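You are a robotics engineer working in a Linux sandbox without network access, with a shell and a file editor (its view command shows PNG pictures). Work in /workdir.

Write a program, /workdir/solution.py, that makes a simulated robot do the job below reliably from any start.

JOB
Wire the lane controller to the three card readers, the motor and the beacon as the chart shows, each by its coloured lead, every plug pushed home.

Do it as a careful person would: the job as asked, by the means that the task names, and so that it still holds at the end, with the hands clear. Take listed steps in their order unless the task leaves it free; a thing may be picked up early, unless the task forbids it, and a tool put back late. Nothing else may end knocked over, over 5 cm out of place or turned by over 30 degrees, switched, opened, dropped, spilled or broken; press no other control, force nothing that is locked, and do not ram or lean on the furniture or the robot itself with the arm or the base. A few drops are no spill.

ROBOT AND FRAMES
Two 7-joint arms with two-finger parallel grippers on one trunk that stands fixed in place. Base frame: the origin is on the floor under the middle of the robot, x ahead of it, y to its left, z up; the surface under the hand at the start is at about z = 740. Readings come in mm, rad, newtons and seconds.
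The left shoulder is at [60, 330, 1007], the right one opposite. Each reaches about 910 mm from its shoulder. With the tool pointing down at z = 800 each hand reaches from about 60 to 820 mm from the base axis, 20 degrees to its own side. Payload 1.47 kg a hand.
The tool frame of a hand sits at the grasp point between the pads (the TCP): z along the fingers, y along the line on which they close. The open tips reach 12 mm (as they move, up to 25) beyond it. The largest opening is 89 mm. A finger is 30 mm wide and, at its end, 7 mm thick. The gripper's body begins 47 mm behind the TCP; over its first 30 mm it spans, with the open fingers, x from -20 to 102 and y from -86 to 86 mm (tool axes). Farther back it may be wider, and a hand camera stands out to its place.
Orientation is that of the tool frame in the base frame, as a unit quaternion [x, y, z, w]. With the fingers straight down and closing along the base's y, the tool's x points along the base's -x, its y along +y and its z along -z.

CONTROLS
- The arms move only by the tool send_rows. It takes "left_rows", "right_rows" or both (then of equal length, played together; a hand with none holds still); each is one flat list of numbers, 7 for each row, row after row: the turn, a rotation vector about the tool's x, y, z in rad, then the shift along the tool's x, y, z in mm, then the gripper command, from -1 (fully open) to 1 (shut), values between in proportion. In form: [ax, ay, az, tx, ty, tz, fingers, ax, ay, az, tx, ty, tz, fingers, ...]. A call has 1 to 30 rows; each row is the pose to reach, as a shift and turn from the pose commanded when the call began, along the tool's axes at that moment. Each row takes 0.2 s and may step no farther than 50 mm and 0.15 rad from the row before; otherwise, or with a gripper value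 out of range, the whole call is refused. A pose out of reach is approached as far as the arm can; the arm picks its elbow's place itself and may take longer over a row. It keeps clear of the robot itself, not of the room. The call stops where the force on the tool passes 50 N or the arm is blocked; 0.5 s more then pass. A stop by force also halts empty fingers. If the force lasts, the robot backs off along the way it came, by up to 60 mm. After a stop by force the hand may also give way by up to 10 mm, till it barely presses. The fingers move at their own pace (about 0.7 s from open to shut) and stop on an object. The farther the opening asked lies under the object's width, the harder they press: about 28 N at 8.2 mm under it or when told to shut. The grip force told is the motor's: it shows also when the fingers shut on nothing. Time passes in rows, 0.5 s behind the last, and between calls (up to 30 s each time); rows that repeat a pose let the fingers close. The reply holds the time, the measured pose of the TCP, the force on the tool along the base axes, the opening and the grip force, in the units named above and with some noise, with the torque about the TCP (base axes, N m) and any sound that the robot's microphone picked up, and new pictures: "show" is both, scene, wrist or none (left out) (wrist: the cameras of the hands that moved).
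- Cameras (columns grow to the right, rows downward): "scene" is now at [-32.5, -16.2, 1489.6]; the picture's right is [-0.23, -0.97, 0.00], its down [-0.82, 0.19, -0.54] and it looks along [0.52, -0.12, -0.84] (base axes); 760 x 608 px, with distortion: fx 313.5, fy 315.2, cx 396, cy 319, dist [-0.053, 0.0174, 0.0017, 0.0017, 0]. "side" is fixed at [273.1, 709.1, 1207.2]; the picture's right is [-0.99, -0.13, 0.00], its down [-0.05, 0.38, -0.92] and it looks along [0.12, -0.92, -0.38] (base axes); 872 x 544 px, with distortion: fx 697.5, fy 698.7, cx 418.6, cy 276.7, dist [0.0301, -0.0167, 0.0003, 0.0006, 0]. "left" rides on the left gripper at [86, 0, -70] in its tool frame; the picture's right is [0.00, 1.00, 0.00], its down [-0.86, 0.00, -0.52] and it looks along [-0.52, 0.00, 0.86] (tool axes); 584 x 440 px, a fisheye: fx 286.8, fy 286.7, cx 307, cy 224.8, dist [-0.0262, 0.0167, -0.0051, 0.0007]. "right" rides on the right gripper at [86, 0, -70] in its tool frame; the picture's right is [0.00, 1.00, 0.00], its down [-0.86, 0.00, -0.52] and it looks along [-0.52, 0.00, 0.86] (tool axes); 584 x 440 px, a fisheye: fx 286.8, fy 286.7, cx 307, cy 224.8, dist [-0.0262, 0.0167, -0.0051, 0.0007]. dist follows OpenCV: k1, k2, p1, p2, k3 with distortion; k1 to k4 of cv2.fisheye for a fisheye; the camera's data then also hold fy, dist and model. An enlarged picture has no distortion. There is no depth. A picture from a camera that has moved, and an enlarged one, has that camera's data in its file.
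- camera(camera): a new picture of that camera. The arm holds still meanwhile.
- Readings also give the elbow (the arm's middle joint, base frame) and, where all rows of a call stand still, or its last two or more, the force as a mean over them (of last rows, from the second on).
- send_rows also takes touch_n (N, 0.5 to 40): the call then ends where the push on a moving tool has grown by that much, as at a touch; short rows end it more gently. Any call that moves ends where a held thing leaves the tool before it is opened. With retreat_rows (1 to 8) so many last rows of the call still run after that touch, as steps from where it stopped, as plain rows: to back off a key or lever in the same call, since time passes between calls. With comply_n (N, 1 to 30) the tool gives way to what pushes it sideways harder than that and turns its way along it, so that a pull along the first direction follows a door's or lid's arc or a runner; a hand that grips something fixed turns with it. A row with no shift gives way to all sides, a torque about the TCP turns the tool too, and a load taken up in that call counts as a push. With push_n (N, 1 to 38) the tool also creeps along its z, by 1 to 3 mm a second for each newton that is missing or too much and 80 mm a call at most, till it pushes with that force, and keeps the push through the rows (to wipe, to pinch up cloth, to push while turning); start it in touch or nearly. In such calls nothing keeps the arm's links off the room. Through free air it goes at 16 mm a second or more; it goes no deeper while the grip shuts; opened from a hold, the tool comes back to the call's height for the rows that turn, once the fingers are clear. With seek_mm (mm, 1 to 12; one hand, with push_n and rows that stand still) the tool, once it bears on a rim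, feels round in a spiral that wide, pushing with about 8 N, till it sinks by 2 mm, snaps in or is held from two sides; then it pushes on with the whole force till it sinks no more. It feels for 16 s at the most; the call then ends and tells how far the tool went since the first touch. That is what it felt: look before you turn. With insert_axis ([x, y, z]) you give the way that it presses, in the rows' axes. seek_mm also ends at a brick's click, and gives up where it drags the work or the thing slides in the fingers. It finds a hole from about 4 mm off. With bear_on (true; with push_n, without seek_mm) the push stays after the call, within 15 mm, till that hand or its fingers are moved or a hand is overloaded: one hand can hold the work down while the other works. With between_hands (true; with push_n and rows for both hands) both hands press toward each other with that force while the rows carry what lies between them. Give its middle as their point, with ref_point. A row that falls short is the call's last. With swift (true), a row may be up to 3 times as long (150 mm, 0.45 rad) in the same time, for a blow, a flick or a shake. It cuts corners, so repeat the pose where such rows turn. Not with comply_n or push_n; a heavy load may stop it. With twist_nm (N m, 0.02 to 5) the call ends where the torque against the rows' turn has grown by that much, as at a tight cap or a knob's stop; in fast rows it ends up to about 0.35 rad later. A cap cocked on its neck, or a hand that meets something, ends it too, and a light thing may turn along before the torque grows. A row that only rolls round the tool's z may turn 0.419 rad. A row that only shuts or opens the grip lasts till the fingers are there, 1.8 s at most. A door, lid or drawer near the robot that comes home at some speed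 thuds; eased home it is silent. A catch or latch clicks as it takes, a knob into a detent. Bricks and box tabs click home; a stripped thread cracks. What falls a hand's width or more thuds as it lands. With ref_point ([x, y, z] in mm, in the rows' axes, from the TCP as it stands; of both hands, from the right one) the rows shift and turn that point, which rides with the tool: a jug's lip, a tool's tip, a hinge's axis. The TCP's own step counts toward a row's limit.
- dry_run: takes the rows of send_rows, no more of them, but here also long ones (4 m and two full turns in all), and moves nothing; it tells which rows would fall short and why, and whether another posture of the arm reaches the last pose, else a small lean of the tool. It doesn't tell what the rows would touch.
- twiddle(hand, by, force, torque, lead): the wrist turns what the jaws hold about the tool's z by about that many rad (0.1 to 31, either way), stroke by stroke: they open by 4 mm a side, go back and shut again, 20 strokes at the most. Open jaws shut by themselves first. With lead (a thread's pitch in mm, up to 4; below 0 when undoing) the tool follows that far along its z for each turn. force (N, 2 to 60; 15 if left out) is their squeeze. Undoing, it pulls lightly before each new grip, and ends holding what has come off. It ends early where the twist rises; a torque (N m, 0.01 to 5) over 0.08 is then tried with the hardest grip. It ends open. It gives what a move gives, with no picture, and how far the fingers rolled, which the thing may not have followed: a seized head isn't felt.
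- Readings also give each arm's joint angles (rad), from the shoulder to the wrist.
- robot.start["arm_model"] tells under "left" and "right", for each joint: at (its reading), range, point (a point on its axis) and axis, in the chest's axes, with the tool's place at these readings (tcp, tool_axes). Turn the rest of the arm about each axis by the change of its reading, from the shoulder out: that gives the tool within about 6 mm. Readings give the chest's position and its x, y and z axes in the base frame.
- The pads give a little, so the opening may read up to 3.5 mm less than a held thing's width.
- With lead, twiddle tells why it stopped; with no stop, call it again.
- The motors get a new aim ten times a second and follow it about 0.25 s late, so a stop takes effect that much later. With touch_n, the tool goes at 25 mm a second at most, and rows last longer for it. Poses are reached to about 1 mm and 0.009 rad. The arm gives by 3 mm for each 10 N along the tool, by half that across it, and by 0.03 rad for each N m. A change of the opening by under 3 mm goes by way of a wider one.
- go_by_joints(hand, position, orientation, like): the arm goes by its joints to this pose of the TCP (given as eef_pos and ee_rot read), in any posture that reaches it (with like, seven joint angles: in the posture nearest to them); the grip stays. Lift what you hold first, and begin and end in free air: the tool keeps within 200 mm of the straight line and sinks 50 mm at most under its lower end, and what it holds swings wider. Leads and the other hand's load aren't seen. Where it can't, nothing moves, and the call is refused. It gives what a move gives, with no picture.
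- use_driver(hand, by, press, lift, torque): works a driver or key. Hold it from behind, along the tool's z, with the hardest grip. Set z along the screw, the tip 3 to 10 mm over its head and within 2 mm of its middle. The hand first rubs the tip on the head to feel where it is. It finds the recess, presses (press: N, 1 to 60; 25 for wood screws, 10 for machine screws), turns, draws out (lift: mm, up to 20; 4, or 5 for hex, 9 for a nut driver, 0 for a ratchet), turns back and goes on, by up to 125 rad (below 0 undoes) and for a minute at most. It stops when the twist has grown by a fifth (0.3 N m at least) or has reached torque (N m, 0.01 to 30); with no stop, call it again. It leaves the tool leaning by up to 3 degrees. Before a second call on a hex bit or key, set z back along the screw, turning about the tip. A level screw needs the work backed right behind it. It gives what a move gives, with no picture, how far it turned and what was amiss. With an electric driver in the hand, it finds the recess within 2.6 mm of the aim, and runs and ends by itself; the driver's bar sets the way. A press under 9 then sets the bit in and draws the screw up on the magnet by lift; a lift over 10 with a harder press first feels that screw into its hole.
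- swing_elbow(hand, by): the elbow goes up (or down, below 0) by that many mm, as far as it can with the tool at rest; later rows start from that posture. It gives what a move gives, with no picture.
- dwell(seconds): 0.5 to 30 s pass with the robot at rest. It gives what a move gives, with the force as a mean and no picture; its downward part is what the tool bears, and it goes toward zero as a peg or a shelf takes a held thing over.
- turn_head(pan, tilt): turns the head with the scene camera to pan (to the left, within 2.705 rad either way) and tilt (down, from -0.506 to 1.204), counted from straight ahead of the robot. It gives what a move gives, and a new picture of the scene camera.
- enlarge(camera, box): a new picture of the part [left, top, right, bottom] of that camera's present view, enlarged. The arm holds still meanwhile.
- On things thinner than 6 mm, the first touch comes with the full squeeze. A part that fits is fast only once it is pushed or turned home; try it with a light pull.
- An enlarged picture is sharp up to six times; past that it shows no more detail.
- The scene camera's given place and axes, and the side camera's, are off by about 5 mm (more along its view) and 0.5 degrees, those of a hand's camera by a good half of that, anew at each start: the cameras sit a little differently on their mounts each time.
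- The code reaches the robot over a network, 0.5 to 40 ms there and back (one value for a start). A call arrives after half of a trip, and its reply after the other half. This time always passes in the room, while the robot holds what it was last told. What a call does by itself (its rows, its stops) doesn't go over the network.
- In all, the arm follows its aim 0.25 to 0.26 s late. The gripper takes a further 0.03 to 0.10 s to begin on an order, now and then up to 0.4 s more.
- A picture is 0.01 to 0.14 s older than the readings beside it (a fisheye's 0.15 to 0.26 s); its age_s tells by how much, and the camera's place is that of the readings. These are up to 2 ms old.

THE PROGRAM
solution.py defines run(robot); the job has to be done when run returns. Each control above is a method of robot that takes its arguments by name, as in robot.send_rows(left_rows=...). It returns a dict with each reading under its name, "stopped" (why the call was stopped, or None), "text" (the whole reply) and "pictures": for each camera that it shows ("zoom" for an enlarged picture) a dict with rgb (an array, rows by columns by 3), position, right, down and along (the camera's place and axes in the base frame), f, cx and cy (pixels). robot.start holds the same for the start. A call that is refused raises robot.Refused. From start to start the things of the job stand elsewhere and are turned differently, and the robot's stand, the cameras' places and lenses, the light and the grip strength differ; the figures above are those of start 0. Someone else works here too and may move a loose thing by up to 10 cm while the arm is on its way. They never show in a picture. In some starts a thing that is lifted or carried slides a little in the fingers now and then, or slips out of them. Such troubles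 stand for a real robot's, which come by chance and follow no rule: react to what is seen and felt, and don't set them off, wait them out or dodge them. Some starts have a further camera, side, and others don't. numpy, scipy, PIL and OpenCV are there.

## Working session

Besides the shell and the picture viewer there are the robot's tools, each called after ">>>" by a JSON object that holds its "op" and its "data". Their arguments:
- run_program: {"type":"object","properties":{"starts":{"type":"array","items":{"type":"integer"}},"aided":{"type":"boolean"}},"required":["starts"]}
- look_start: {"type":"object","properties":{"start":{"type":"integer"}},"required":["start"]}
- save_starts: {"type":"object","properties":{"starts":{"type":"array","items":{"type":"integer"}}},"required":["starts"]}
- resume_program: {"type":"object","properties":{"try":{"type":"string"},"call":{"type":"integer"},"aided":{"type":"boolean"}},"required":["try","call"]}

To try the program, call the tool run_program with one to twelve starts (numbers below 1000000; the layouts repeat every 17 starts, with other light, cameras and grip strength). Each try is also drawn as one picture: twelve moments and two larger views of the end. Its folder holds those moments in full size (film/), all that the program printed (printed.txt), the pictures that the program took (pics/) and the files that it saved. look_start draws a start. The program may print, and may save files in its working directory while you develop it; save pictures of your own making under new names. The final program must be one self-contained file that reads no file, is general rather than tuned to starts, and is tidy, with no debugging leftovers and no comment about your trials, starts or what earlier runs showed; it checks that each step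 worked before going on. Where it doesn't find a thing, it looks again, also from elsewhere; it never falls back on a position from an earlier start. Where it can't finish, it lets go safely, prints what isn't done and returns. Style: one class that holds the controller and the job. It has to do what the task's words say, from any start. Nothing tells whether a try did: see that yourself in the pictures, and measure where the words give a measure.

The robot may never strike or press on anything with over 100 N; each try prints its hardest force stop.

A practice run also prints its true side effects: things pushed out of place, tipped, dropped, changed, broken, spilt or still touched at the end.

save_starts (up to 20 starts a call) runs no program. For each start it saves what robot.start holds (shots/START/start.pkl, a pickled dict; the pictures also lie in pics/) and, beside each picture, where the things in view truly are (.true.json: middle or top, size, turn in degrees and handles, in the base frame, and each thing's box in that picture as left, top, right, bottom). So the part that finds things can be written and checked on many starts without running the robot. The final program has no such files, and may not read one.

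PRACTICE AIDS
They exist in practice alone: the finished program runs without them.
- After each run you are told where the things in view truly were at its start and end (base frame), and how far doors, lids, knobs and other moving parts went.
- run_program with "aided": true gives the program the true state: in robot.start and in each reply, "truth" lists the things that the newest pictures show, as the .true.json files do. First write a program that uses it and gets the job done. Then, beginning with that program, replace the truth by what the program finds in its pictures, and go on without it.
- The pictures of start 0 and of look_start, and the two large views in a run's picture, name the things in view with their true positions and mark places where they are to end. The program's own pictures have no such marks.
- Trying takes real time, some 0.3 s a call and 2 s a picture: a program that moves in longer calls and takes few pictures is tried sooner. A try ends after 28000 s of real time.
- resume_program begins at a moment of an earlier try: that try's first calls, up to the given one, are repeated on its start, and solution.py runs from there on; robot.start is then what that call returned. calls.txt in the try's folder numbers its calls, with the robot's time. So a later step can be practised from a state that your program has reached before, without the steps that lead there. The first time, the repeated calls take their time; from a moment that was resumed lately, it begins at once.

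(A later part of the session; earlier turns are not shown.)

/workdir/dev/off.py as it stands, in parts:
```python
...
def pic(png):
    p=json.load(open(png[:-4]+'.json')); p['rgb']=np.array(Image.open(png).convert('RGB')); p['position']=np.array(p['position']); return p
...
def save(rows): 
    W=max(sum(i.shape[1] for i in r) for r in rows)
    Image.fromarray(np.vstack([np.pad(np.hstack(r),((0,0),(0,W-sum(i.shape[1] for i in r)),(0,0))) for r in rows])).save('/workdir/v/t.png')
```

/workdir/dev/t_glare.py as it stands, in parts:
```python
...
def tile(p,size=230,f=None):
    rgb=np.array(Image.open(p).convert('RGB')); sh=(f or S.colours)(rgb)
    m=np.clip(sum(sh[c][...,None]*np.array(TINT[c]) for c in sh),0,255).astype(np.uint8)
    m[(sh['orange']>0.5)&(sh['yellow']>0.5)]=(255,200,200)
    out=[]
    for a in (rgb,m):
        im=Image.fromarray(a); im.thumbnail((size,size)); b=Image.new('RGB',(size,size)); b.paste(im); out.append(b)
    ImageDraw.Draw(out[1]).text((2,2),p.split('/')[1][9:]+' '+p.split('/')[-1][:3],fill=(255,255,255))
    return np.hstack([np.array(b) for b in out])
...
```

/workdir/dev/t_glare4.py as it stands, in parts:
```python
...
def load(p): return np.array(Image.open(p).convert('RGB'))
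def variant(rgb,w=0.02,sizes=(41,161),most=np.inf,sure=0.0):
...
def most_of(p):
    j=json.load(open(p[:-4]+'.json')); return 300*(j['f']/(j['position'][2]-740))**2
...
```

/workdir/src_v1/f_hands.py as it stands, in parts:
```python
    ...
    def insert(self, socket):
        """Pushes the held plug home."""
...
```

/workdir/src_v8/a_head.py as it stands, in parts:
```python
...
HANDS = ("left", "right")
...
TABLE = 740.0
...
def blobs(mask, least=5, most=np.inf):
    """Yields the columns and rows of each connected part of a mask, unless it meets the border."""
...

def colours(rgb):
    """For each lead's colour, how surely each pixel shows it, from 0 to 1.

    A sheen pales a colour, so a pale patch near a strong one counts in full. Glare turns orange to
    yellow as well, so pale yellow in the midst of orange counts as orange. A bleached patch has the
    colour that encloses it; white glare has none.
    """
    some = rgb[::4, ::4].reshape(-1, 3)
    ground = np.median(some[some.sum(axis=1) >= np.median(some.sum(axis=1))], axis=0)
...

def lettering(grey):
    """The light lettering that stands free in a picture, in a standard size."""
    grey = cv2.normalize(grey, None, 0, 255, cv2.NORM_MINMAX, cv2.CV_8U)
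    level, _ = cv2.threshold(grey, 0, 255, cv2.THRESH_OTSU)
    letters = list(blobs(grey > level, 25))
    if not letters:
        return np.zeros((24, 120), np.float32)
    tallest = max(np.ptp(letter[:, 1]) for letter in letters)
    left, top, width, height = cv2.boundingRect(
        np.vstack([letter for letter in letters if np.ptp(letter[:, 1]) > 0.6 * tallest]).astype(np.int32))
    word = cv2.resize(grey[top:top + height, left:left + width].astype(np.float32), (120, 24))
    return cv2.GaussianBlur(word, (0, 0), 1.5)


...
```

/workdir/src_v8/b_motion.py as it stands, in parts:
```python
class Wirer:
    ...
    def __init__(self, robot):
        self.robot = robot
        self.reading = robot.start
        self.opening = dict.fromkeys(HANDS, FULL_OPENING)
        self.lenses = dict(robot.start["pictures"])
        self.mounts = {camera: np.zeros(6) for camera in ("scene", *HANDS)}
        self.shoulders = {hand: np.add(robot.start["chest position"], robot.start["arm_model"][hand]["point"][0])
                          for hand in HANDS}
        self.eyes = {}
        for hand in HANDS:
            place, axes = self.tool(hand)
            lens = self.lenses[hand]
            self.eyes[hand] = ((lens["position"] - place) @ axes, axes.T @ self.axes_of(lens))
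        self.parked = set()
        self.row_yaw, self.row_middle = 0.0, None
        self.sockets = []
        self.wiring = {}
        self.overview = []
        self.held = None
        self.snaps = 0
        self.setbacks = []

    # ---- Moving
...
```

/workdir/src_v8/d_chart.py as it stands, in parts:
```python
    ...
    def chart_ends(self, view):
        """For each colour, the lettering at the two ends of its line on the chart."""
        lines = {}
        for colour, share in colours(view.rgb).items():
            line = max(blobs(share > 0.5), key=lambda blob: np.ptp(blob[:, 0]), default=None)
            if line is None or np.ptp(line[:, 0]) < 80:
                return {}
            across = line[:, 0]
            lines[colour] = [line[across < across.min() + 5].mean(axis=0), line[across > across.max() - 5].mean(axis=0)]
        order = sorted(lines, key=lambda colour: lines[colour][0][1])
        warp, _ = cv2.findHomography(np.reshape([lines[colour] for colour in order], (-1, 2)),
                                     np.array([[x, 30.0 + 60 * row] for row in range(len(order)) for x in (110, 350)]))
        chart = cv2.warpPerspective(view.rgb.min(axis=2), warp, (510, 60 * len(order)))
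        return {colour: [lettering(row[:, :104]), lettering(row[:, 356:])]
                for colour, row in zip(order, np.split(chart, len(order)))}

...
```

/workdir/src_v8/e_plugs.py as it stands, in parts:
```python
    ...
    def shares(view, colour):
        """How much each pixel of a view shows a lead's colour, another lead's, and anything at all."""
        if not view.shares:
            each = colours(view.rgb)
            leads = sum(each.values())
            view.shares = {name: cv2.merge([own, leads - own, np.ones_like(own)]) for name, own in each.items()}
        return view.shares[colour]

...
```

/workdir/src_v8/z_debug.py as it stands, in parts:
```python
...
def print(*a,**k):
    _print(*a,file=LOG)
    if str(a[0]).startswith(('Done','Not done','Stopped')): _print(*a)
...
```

View /workdir/v/t.png

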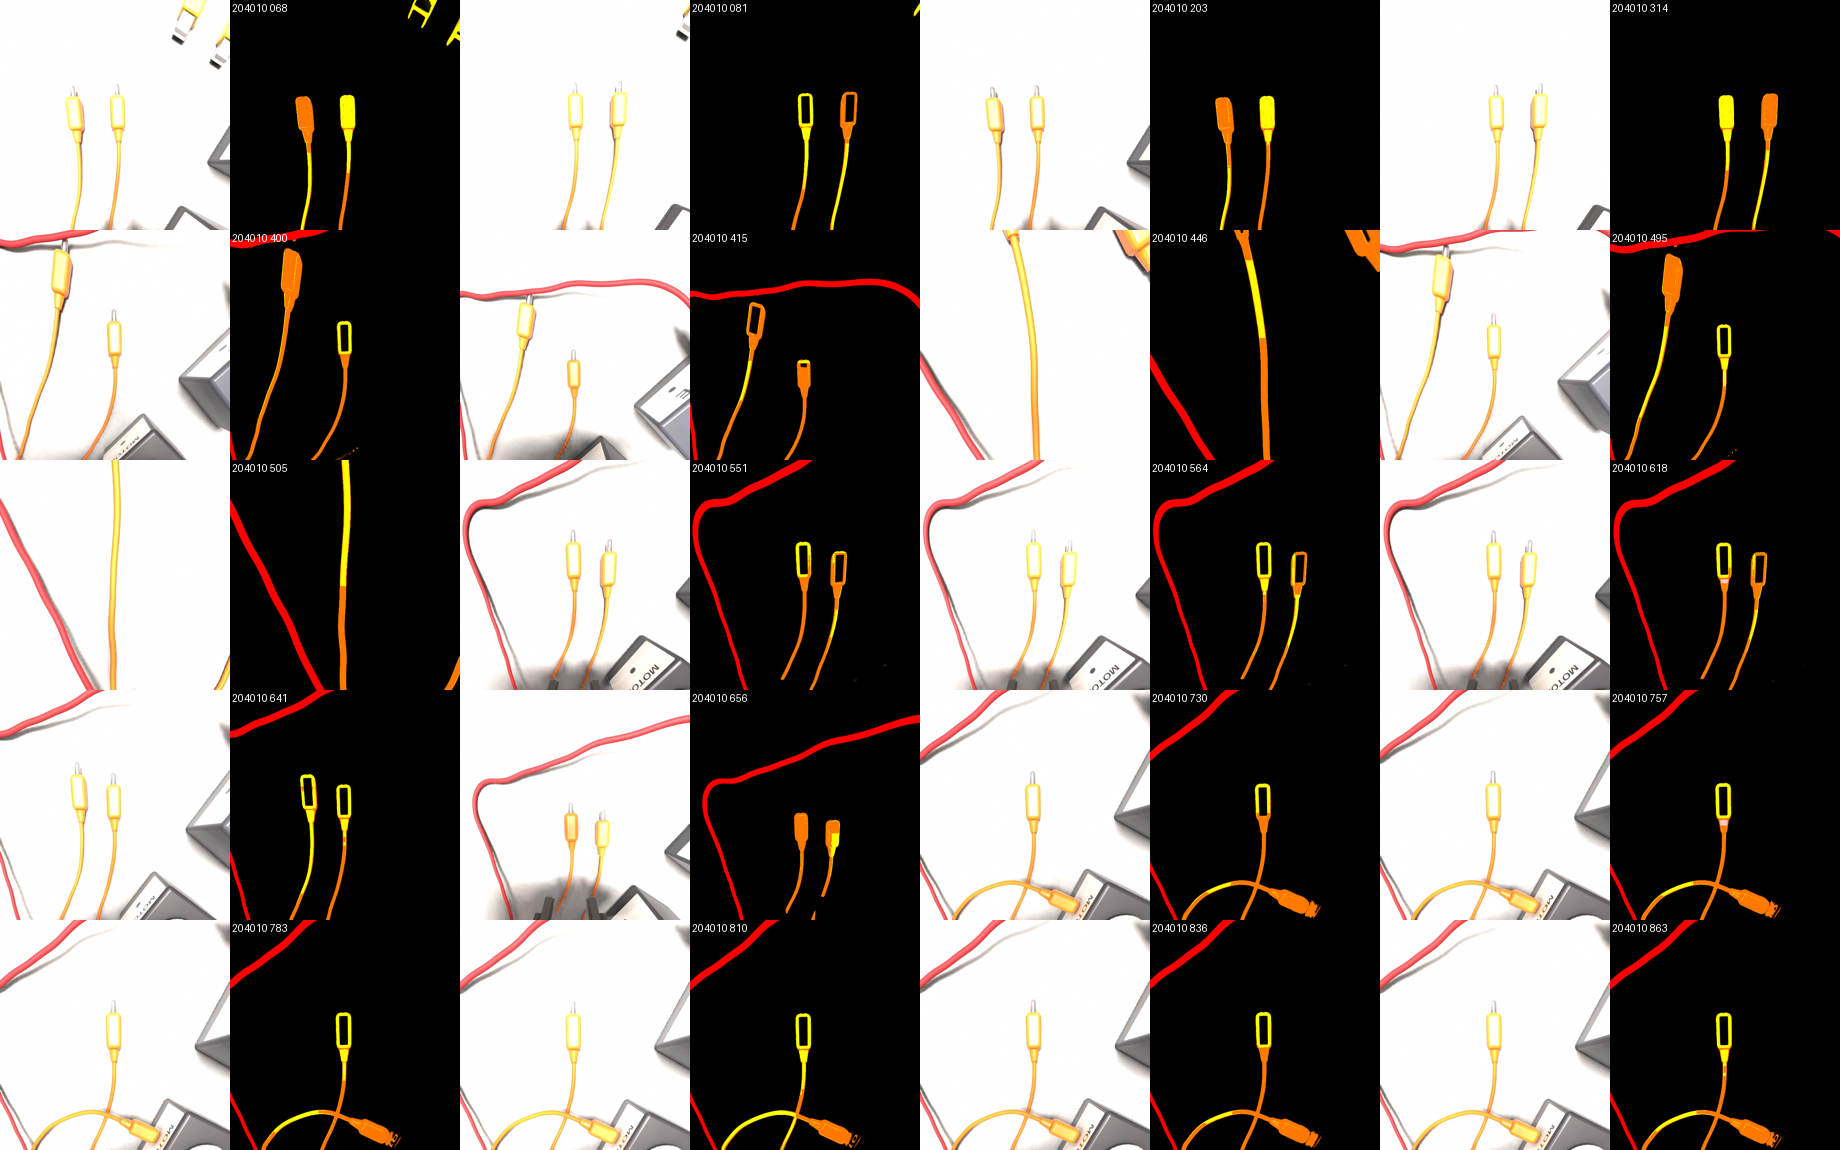

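```bash
cd /workdir && cat > dev/t_glare6.py <<'E'
import sys; sys.path.insert(0,'dev')
from t_glare4 import *
T=[]
for n in ('081','415','564','641','810','326'):
    p=f'runs/049_start204010/pics/{n}_zoom.png'
    a=load(p); m=most_of(p); sh=variant(a,0.02,(121,),0)
    u=np.maximum(np.maximum(sh['yellow'],sh['orange']),sh['red'])
    print(n,'most',int(m),[(len(b),round((a.max(2)>248)[b[:,1],b[:,0]].mean(),2),a[b[:,1],b[:,0]].mean(0).round()) for b in blobs(u<0.7,50)])
    T.append([a[170:420,220:470],np.dstack([(u*255).astype(np.uint8)]*3)[170:420,220:470]])
save([[t[0] for t in T],[t[1] for t in T]])
E
rm -f v/t.png; python3 dev/t_glare6.py
```

```text
081 most 1477 [(1496, np.float64(1.0), array([255., 255., 237.])), (1505, np.float64(1.0), array([255., 255., 247.]))]
415 most 1341 [(1433, np.float64(1.0), array([255., 255., 233.])), (167, np.float64(1.0), array([255., 255., 217.]))]
564 most 1255 [(1580, np.float64(1.0), array([255., 255., 247.])), (1470, np.float64(1.0), array([255., 255., 245.]))]
641 most 1308 [(1479, np.float64(1.0), array([255., 255., 247.])), (1401, np.float64(1.0), array([255., 255., 247.]))]
810 most 1475 [(1633, np.float64(1.0), array([255., 255., 247.]))]
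326 most 1358 [(970, np.float64(1.0), array([255., 232., 229.])), (232, np.float64(1.0), array([254., 217., 215.]))]
```

View /workdir/v/t.png

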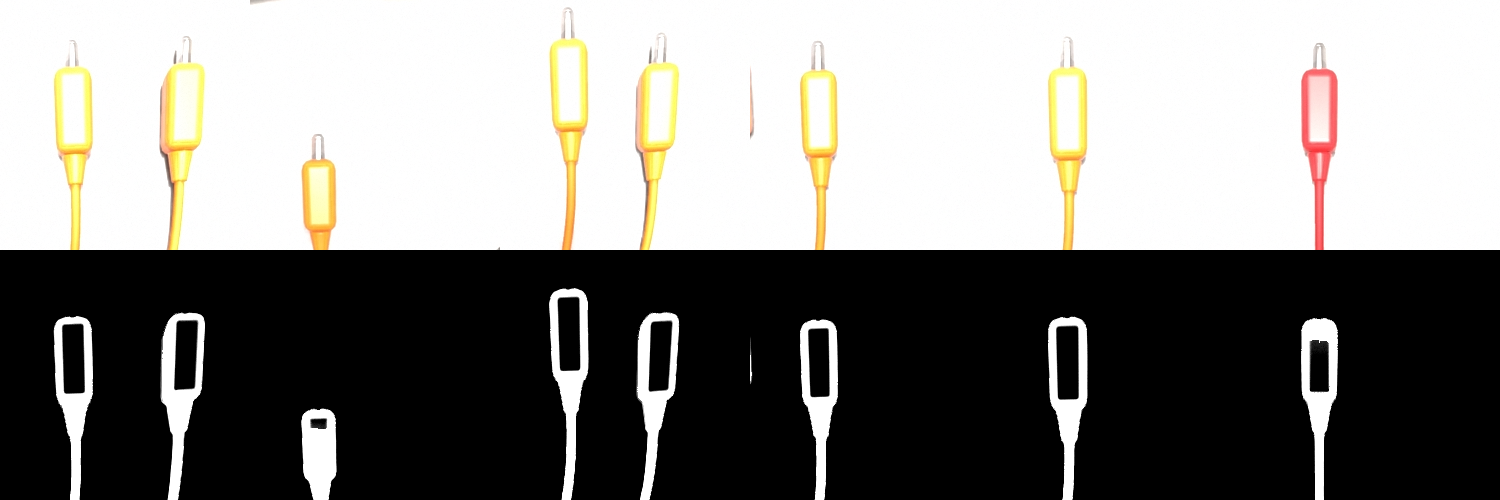

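```bash
cd /workdir && python3 - <<'E'
import re
p='src/a_head.py'; s=open(p).read()
a=s.index('def colours(rgb):'); b=s.index('def lettering(grey):')
new='''def colours(view):
    """For each lead's colour, how surely each pixel of a view shows it, from 0 to 1.

    A sheen pales a colour, so a pale patch near a strong one counts in full. Glare turns orange to
    yellow, so glaring yellow goes by the shaded parts near it, and may be either where there are none.
    A bleached patch no bigger than a plug has the colour that encloses it.
    """
    rgb = view.rgb
    some = rgb[::4, ::4].reshape(-1, 3)
    ground = np.median(some[some.sum(axis=1) >= np.median(some.sum(axis=1))], axis=0)
    hue, saturation, value = cv2.split(cv2.cvtColor((rgb / ground).astype(np.float32), cv2.COLOR_RGB2HSV))
    glare, shade = rgb.max(axis=2) > 248, rgb.max(axis=2) < 228
    saturation[rgb.min(axis=2) > 228] = 0
    strength = (np.clip((saturation - np.where(glare, 0.12, 0.22)) / 0.2, 0, 1)
                * np.clip((saturation * value - 0.06) / 0.08, 0, 1)).astype(np.float32)
    offsets = np.abs((np.arange(361) - np.reshape(list(HUES.values()), (-1, 1)) + 180) % 360 - 180)
    nearest = np.where(offsets.min(axis=0) < 35, offsets.argmin(axis=0), -1)[hue.astype(int)]
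    pale = (cv2.erode(saturation, np.ones((7, 7))) > 0.14) & (value > 0.7)
    shares = {}
    for index, colour in enumerate(HUES):
        near = cv2.blur(strength * (nearest == index) * (saturation > 0.45), (81, 81)) > 0.02
        shares[colour] = np.maximum(strength, pale & near) * (nearest == index)
    orange, yellow = shares["orange"], shares["yellow"]
    votes = cv2.blur((orange * glare - yellow * np.where(shade, 1, 0.02)) * saturation ** 2, (121, 121))
    shares.update(orange=orange + yellow * (~shade & (votes > -0.001)), yellow=yellow * (shade | (votes < 0)))
    plug_area = 450 * (view.f / (view.place[2] - TABLE)) ** 2
    for share in shares.values():
        for columns, rows in map(np.transpose, blobs(share < 0.7, most=plug_area)):
            if glare[rows, columns].mean() > 0.9:
                share[rows, columns] = 1
    return shares


'''
open(p,'w').write(s[:a]+new+s[b:])
p='src/d_chart.py'; s=open(p).read(); s=s.replace('colours(view.rgb)','colours(view)'); open(p,'w').write(s)
p='src/e_plugs.py'; s=open(p).read()
s=s.replace('''            each = colours(view.rgb)
            leads = sum(each.values())
''','''            each = colours(view)
            leads = np.max(list(each.values()), axis=0)
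'''); open(p,'w').write(s)
p='src/b_motion.py'; s=open(p).read()
s=s.replace('''        self.held = None
        self.snaps = 0
''','''        self.held = None
        self.last_colour = None
        self.snaps = 0
'''); open(p,'w').write(s)
E
./build.sh z_final
cat > dev/t_glare7.py <<'E'
"""scores the present colours() on brightened pictures, against the old masks of the plain ones"""
import sys; sys.path.insert(0,'dev')
from off import *
import solution_049 as OLD
from multiprocessing import Pool
cv2.setNumThreads(1)
HUES=S.HUES
R=pickle.load(open('v/expo.pkl','rb'))
ALL=[x for o in R for x in o]
def view(p,k=1):
    j=pic(p); a=j['rgb']
    if k>1: a=np.clip(a*k+np.random.default_rng(0).uniform(0,k,a.shape),0,255).astype(np.uint8)
    return S.Record(rgb=a,f=j['f'],place=j['position'])
V={'old':lambda v:OLD.colours(v.rgb),'new':S.colours}
def one(job):
    p,k=job; ref=OLD.colours(view(p).rgb); v=view(p,k); out=[]
    for f in V.values():
        sh=f(v)
        out.append([[((ref[c]>0.5)&(sh[c]>0.5)).sum(),(ref[c]>0.5).sum(),((ref[c]<0.1)&(sh[c]>0.5)).sum()] for c in HUES])
    return out
if __name__=='__main__':
    rng=np.random.default_rng(0)
    with Pool(2) as pool:
        for scene in (False,True):
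            P=[x[0] for x in ALL if bool(x[2])==scene and x[3]<0.3 and x[1]>62]
            P=[P[i] for i in rng.choice(len(P),150,replace=False)]
            for k in (1.0,1.3,1.7):
                r=np.array(pool.map(one,[(p,k) for p in P])).sum(0)
                print('scene' if scene else 'hand',k,'recall | false, by colour')
                for n,v in zip(V,r): print('  %-14s'%n,np.round(v[:,0]/v[:,1],3).tolist(),'|',np.round(v[:,2]/v[:,1],3).tolist())
E
python3 dev/t_glare7.py
python3 - <<'E'
s=open('/workdir/dev/t_glare.py').read()
s=s.replace("sh=(f or S.colours)(rgb)","j=pic(p); sh=f(rgb) if f else S.colours(S.Record(rgb=rgb,f=j['f'],place=j['position']))")
open('/workdir/dev/t_glare.py','w').write(s)
E
rm -f v/t.png; python3 dev/t_glare.py a 4
```

```text
hand 1.0 recall | false, by colour
  old            [1.0, 1.0, 1.0, 1.0, 1.0] | [0.0, 0.0, 0.0, 0.0, 0.0]
  new            [1.0, 1.0, 1.0, 1.0, 1.0] | [0.0, 0.0, 0.0, 0.0, 0.0]
hand 1.3 recall | false, by colour
  old            [0.995, 0.979, 0.986, 0.993, 0.991] | [0.004, 0.022, 0.026, 0.0, 0.02]
  new            [0.995, 0.994, 0.986, 0.993, 0.991] | [0.004, 0.035, 0.001, 0.0, 0.02]
hand 1.7 recall | false, by colour
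  old            [0.986, 0.801, 0.95, 0.973, 0.955] | [0.007, 0.048, 0.182, 0.001, 0.004]
  new            [0.995, 0.99, 0.965, 0.971, 0.961] | [0.007, 0.138, 0.004, 0.001, 0.004]
scene 1.0 recall | false, by colour
  old            [1.0, 1.0, 1.0, 1.0, 1.0] | [0.0, 0.0, 0.0, 0.0, 0.0]
  new            [1.0, 1.0, 1.0, 1.0, 1.0] | [0.0, 0.003, 0.0, 0.0, 0.0]
scene 1.3 recall | false, by colour
  old            [0.996, 0.984, 0.966, 0.989, 0.99] | [0.006, 0.082, 0.039, 0.001, 0.001]
  new            [0.996, 0.993, 0.966, 0.989, 0.99] | [0.006, 0.094, 0.008, 0.001, 0.001]
scene 1.7 recall | false, by colour
  old            [0.973, 0.717, 0.867, 0.98, 0.957] | [0.009, 0.177, 0.306, 0.001, 0.005]
  new            [0.977, 0.95, 0.866, 0.982, 0.96] | [0.009, 0.228, 0.017, 0.001, 0.005]
26
```

View /workdir/v/t.png

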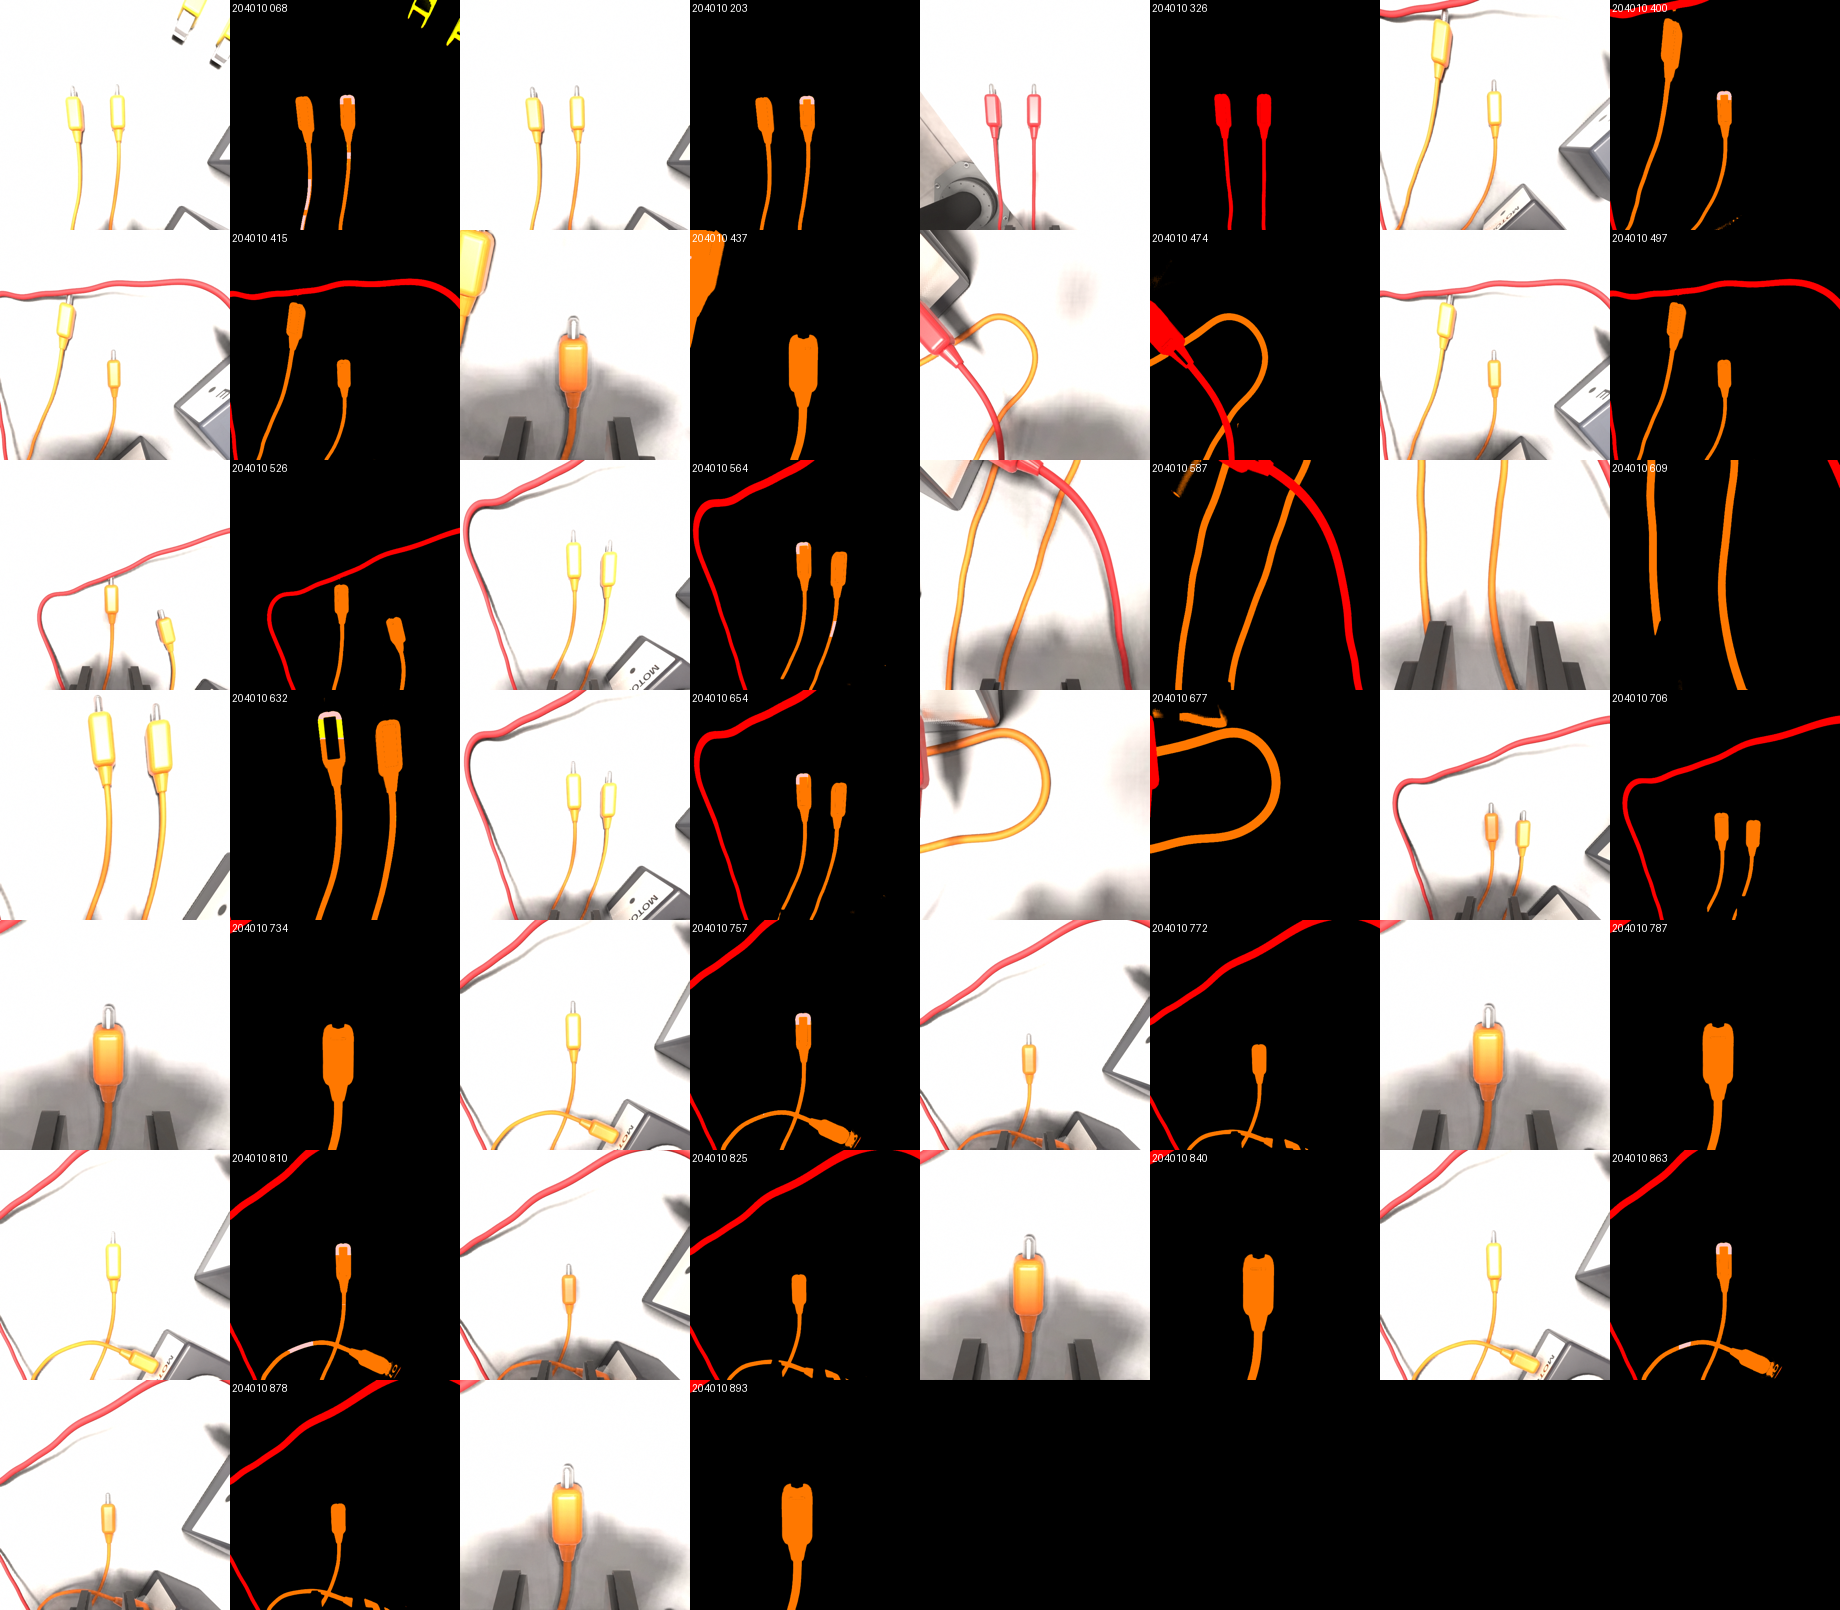

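```bash
cd /workdir && cat > dev/t_glare8.py <<'E'
"""real pictures where the new colours() differs most from the old"""
import sys; sys.path.insert(0,'dev')
from t_glare7 import *
import t_glare as G
def diff(p):
    v=view(p); o,n=OLD.colours(v.rgb),S.colours(v)
    tot=sum((o[c]>0.5).sum() for c in HUES)+200
    return [((o['yellow']>0.5)&(n['yellow']<0.5)).sum()/((o['yellow']>0.5).sum()+200),((o['yellow']>0.5)&(n['yellow']>0.5)&(n['orange']>0.5)&(o['orange']<0.5)).sum()/((o['yellow']>0.5).sum()+200),
            sum(((o[c]>0.5)!=(n[c]>0.5)).sum() for c in ('red','green','blue'))/tot]
if __name__=='__main__':
    P=[x[0] for x in ALL if '204010' not in x[0] and x[3]>0.015 and (x[1]>62 or x[2])]
    print(len(P))
    with Pool(2) as pool: D=np.array(pool.map(diff,P))
    pickle.dump((P,D),open('v/diff.pkl','wb'))
    print((D>0.1).sum(0),(D>0.3).sum(0))
E
time python3 dev/t_glare8.py
cat > dev/t_glare9.py <<'E'
import sys; sys.path.insert(0,'dev')
from t_glare7 import *
import t_glare as G
P,D=pickle.load(open('v/diff.pkl','rb'))
T=[]
for col in range(3):
    seen={}
    for i in np.argsort(-D[:,col]):
        r=P[i].split('/')[1]
        if seen.get(r,0)<1 and len(seen)<(8,8,4)[col]:
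            seen[r]=1; T.append(G.tile(P[i],size=240)); print(col,P[i],D[i])
save([T[i:i+4] for i in range(0,len(T),4)])
E
rm -f v/t.png; python3 dev/t_glare9.py
```

```text
1521
[12 32  0] [ 8 10  0]
0 runs/027_start1030/pics/568_zoom.png [0.93 0.   0.  ]
0 runs/023_start1019/pics/210_zoom.png [0.56 0.   0.  ]
0 runs/033_start1031/pics/128_zoom.png [0.51 0.   0.  ]
0 runs/044_start1147/pics/123_zoom.png [0.38 0.   0.  ]
0 runs/043_start1121/pics/064_zoom.png [0.22 0.   0.  ]
0 runs/043_start1119/pics/174_zoom.png [0.2 0.  0. ]
0 runs/022_start1003/pics/083_zoom.png [0.04 0.   0.  ]
0 runs/049_start51001/pics/288_zoom.png [0. 0. 0.]
1 runs/023_start1013/pics/064_zoom.png [0.  0.6 0. ]
1 runs/045_start1166/pics/062_zoom.png [0.  0.6 0. ]
1 runs/027_start1050/pics/069_zoom.png [0.   0.52 0.  ]
1 runs/045_start1152/pics/067_zoom.png [0.  0.5 0. ]
1 runs/043_start1121/pics/062_zoom.png [0.   0.48 0.  ]
1 runs/022_start1007/pics/062_zoom.png [0.   0.48 0.  ]
1 runs/039_start1116/pics/062_zoom.png [0.   0.41 0.  ]
1 runs/049_start34000/pics/063_zoom.png [0.   0.38 0.  ]
2 runs/027_start1030/pics/355_zoom.png [0. 0. 0.]
2 runs/049_start51001/pics/288_zoom.png [0. 0. 0.]
2 runs/049_start68002/pics/077_zoom.png [0. 0. 0.]
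2 runs/049_start34000/pics/291_zoom.png [0. 0. 0.]
real	2m13.987s
user	3m57.336s
sys	0m10.132s
```

View /workdir/v/t.png

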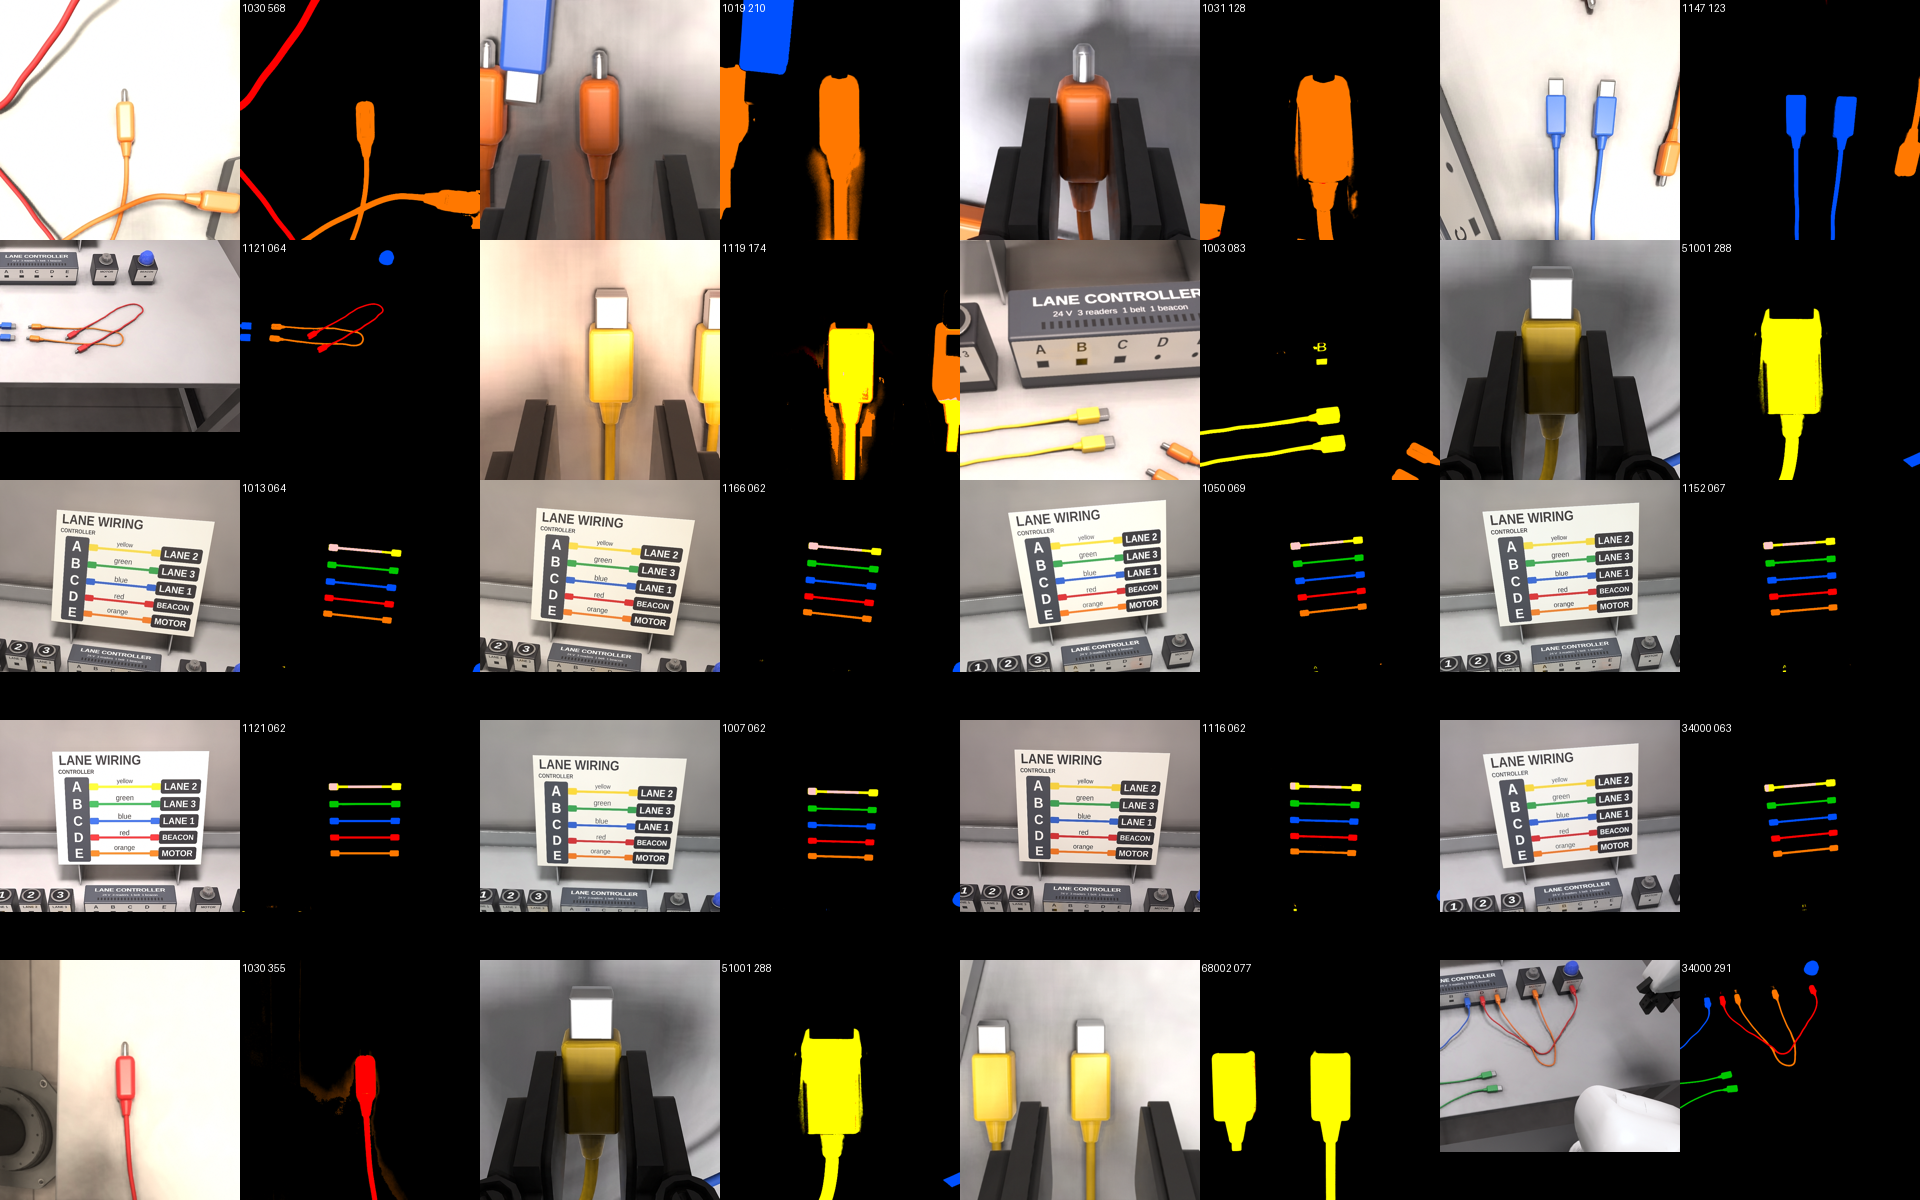

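```bash
cd /workdir && python3 - <<'E'
p='src/a_head.py'; s=open(p).read()
a=s.index('    orange, yellow = shares["orange"], shares["yellow"]'); b=s.index('    plug_area =')
s=s[:a]+'''    orange, yellow = shares["orange"], shares["yellow"]
    votes = cv2.blur((orange * glare - yellow * np.where(shade, 1, 0.02)) * saturation ** 2, (41, 41))
    paled, dazzled = glare & (votes > 0), view.camera in HANDS and ground.max() > 248
    shares.update(orange=orange + yellow * (~shade if dazzled else paled), yellow=yellow * ~paled)
'''+s[b:]
s=s.replace('''    A sheen pales a colour, so a pale patch near a strong one counts in full. Glare turns orange to
    yellow, so glaring yellow goes by the shaded parts near it, and may be either where there are none.
    A bleached patch no bigger than a plug has the colour that encloses it.
''','''    A sheen pales a colour, so a pale patch near a strong one counts in full. Glare turns orange to
    yellow, so glaring yellow goes by its surroundings; to a hand's camera that is dazzled by the table
    it may be either. A bleached patch no bigger than a plug has the colour that encloses it.
''')
open(p,'w').write(s)
p='dev/t_glare7.py'; s=open(p).read()
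s=s.replace("place=j['position'])","place=j['position'],camera='scene' if j['position'][2]>1400 else 'left')"); open(p,'w').write(s)
p='dev/t_glare.py'; s=open(p).read()
s=s.replace("place=j['position'])","place=j['position'],camera='scene' if j['position'][2]>1400 else 'left')"); open(p,'w').write(s)
E
./build.sh z_final; python3 dev/t_glare7.py; python3 dev/t_glare8.py; rm -f v/t.png; python3 dev/t_glare9.py
```

```text
hand 1.0 recall | false, by colour
  old            [1.0, 1.0, 1.0, 1.0, 1.0] | [0.0, 0.0, 0.0, 0.0, 0.0]
  new            [1.0, 1.0, 1.0, 1.0, 1.0] | [0.0, 0.0, 0.0, 0.0, 0.0]
hand 1.3 recall | false, by colour
  old            [0.995, 0.979, 0.986, 0.993, 0.991] | [0.004, 0.022, 0.026, 0.0, 0.02]
  new            [0.995, 0.994, 0.984, 0.993, 0.991] | [0.004, 0.462, 0.002, 0.0, 0.02]
hand 1.7 recall | false, by colour
  old            [0.986, 0.801, 0.95, 0.973, 0.955] | [0.007, 0.048, 0.182, 0.001, 0.004]
  new            [0.995, 0.991, 0.951, 0.971, 0.961] | [0.007, 0.938, 0.029, 0.001, 0.004]
scene 1.0 recall | false, by colour
  old            [1.0, 1.0, 1.0, 1.0, 1.0] | [0.0, 0.0, 0.0, 0.0, 0.0]
  new            [1.0, 1.0, 1.0, 1.0, 1.0] | [0.0, 0.0, 0.0, 0.0, 0.0]
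scene 1.3 recall | false, by colour
  old            [0.996, 0.984, 0.966, 0.989, 0.99] | [0.006, 0.082, 0.039, 0.001, 0.001]
  new            [0.996, 0.993, 0.965, 0.989, 0.99] | [0.006, 0.083, 0.008, 0.001, 0.001]
scene 1.7 recall | false, by colour
  old            [0.973, 0.717, 0.867, 0.98, 0.957] | [0.009, 0.177, 0.306, 0.001, 0.005]
  new            [0.977, 0.945, 0.867, 0.982, 0.96] | [0.009, 0.178, 0.02, 0.001, 0.005]
1521
[10 63  0] [ 6 61  0]
0 runs/027_start1030/pics/568_zoom.png [0.91 0.01 0.  ]
0 runs/023_start1019/pics/210_zoom.png [0.56 0.   0.  ]
0 runs/033_start1031/pics/128_zoom.png [0.51 0.   0.  ]
0 runs/044_start1147/pics/123_zoom.png [0.26 0.12 0.  ]
0 runs/043_start1121/pics/064_zoom.png [0.14 0.   0.  ]
0 runs/043_start1119/pics/174_zoom.png [0.09 0.74 0.  ]
0 runs/022_start1003/pics/083_zoom.png [0.04 0.66 0.  ]
0 runs/049_start51001/pics/288_zoom.png [0. 0. 0.]
1 runs/027_start1030/pics/134_zoom.png [0.   0.96 0.  ]
1 runs/022_start1003/pics/080_zoom.png [0.   0.95 0.  ]
1 runs/043_start1123/pics/264_zoom.png [0.   0.88 0.  ]
1 runs/022_start1008/pics/146_zoom.png [0.   0.88 0.  ]
1 runs/044_start1147/pics/068_zoom.png [0.   0.88 0.  ]
1 runs/033_start1081/pics/523_zoom.png [0.   0.88 0.  ]
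1 runs/045_start1166/pics/114_zoom.png [0.   0.87 0.  ]
1 runs/030_start1026/pics/236_zoom.png [0.   0.86 0.  ]
2 runs/027_start1030/pics/355_zoom.png [0. 0. 0.]
2 runs/049_start51001/pics/288_zoom.png [0. 0. 0.]
2 runs/049_start68002/pics/077_zoom.png [0. 0. 0.]
2 runs/049_start34000/pics/291_zoom.png [0. 0. 0.]
```

View /workdir/v/t.png

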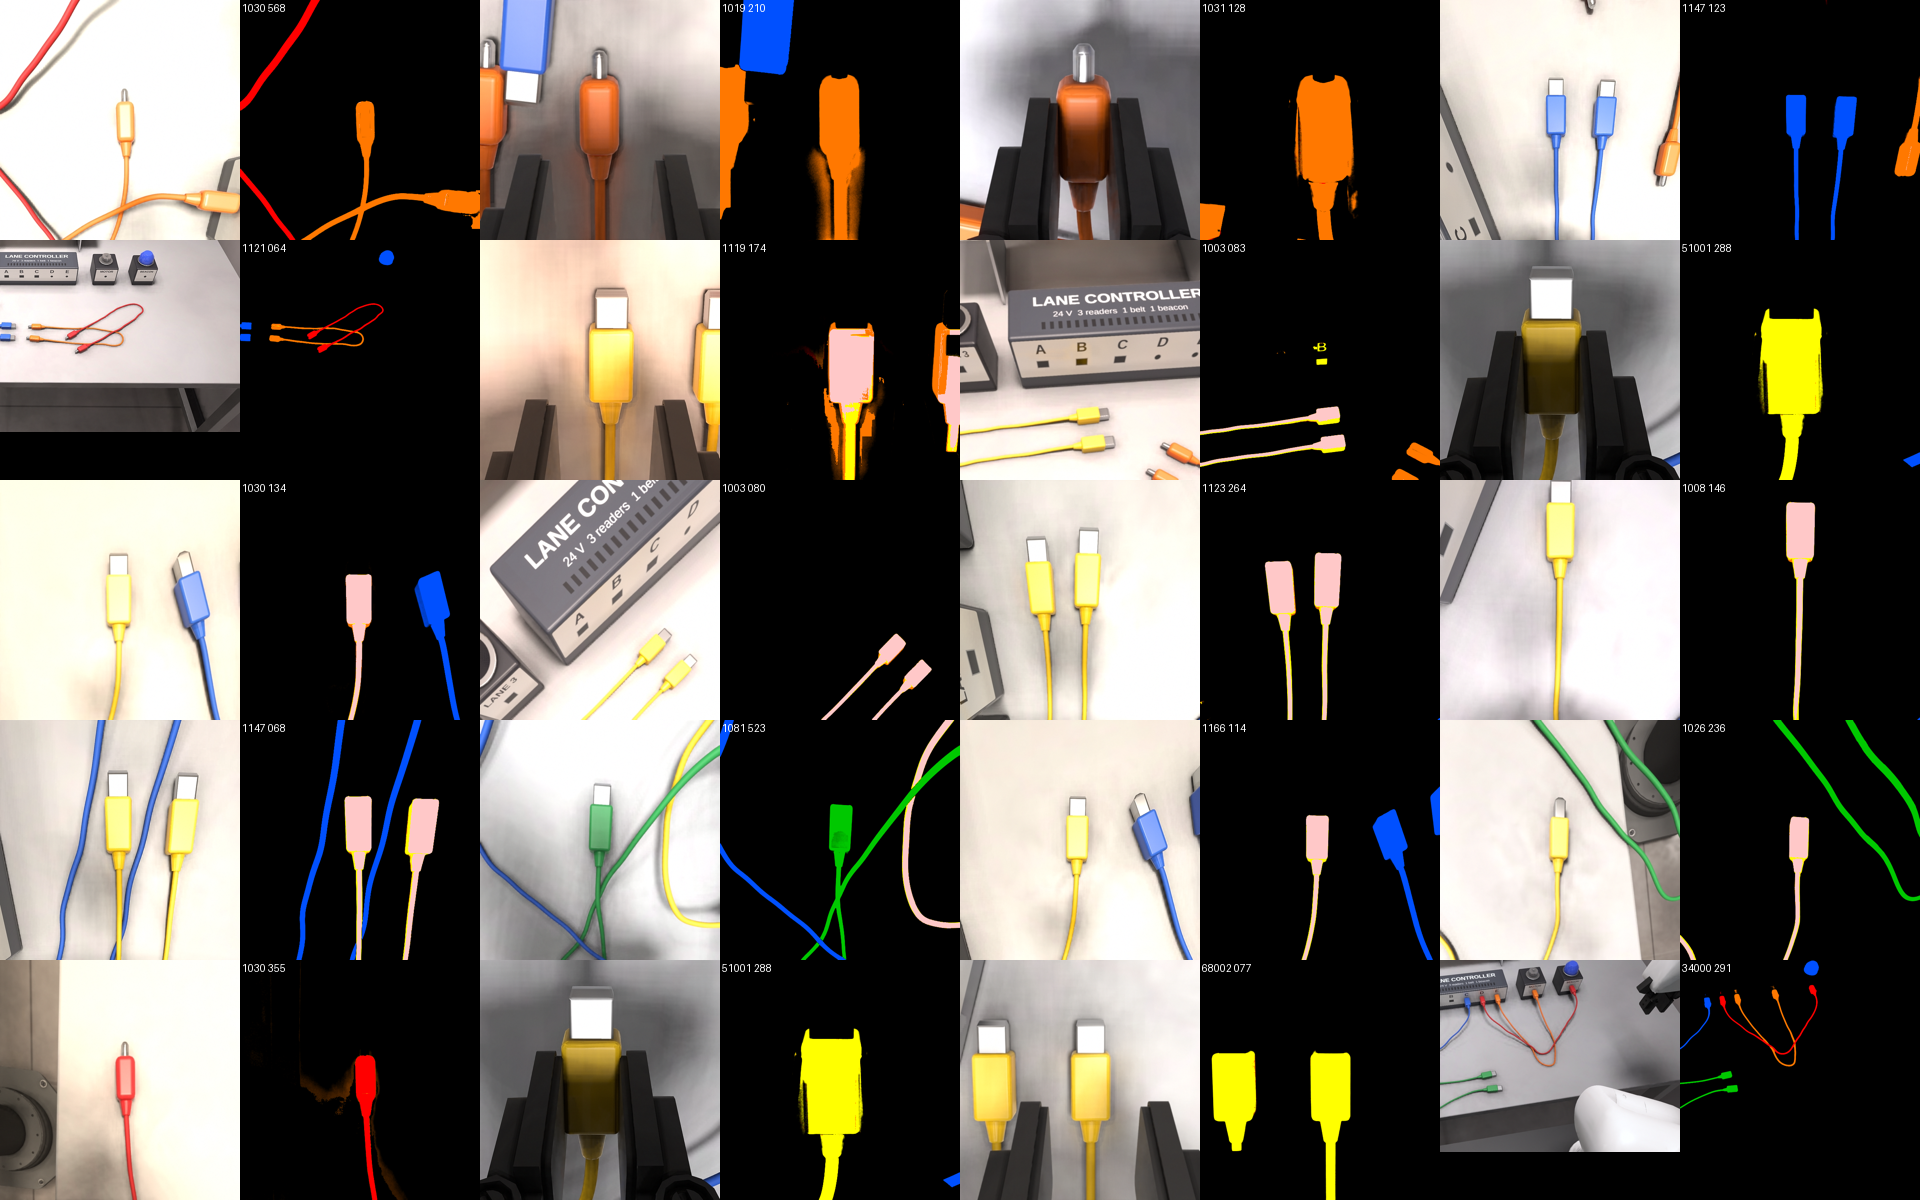

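```bash
cd /workdir && sed -i 's/view.camera in HANDS and ground.max() > 248/view.camera in HANDS and ground.min() > 248/' src/a_head.py && ./build.sh z_final && python3 dev/t_glare8.py && rm -f v/t.png && python3 dev/t_glare.py a 5; cat runs/049_start119005/printed.txt; grep -n -i "stop\|force" runs/049_start119005/calls.txt | head; head -5 runs/049_start119005/calls.txt
```

```text
1521
[10 11  0] [ 6 10  0]
21
Setback: the left hand has no room there.
Done: every plug is home.
1 3.3 s go_by_joints
2 6.2 s go_by_joints
3 7.2 s turn_head
4 7.3 s enlarge
5 7.6 s enlarge
```

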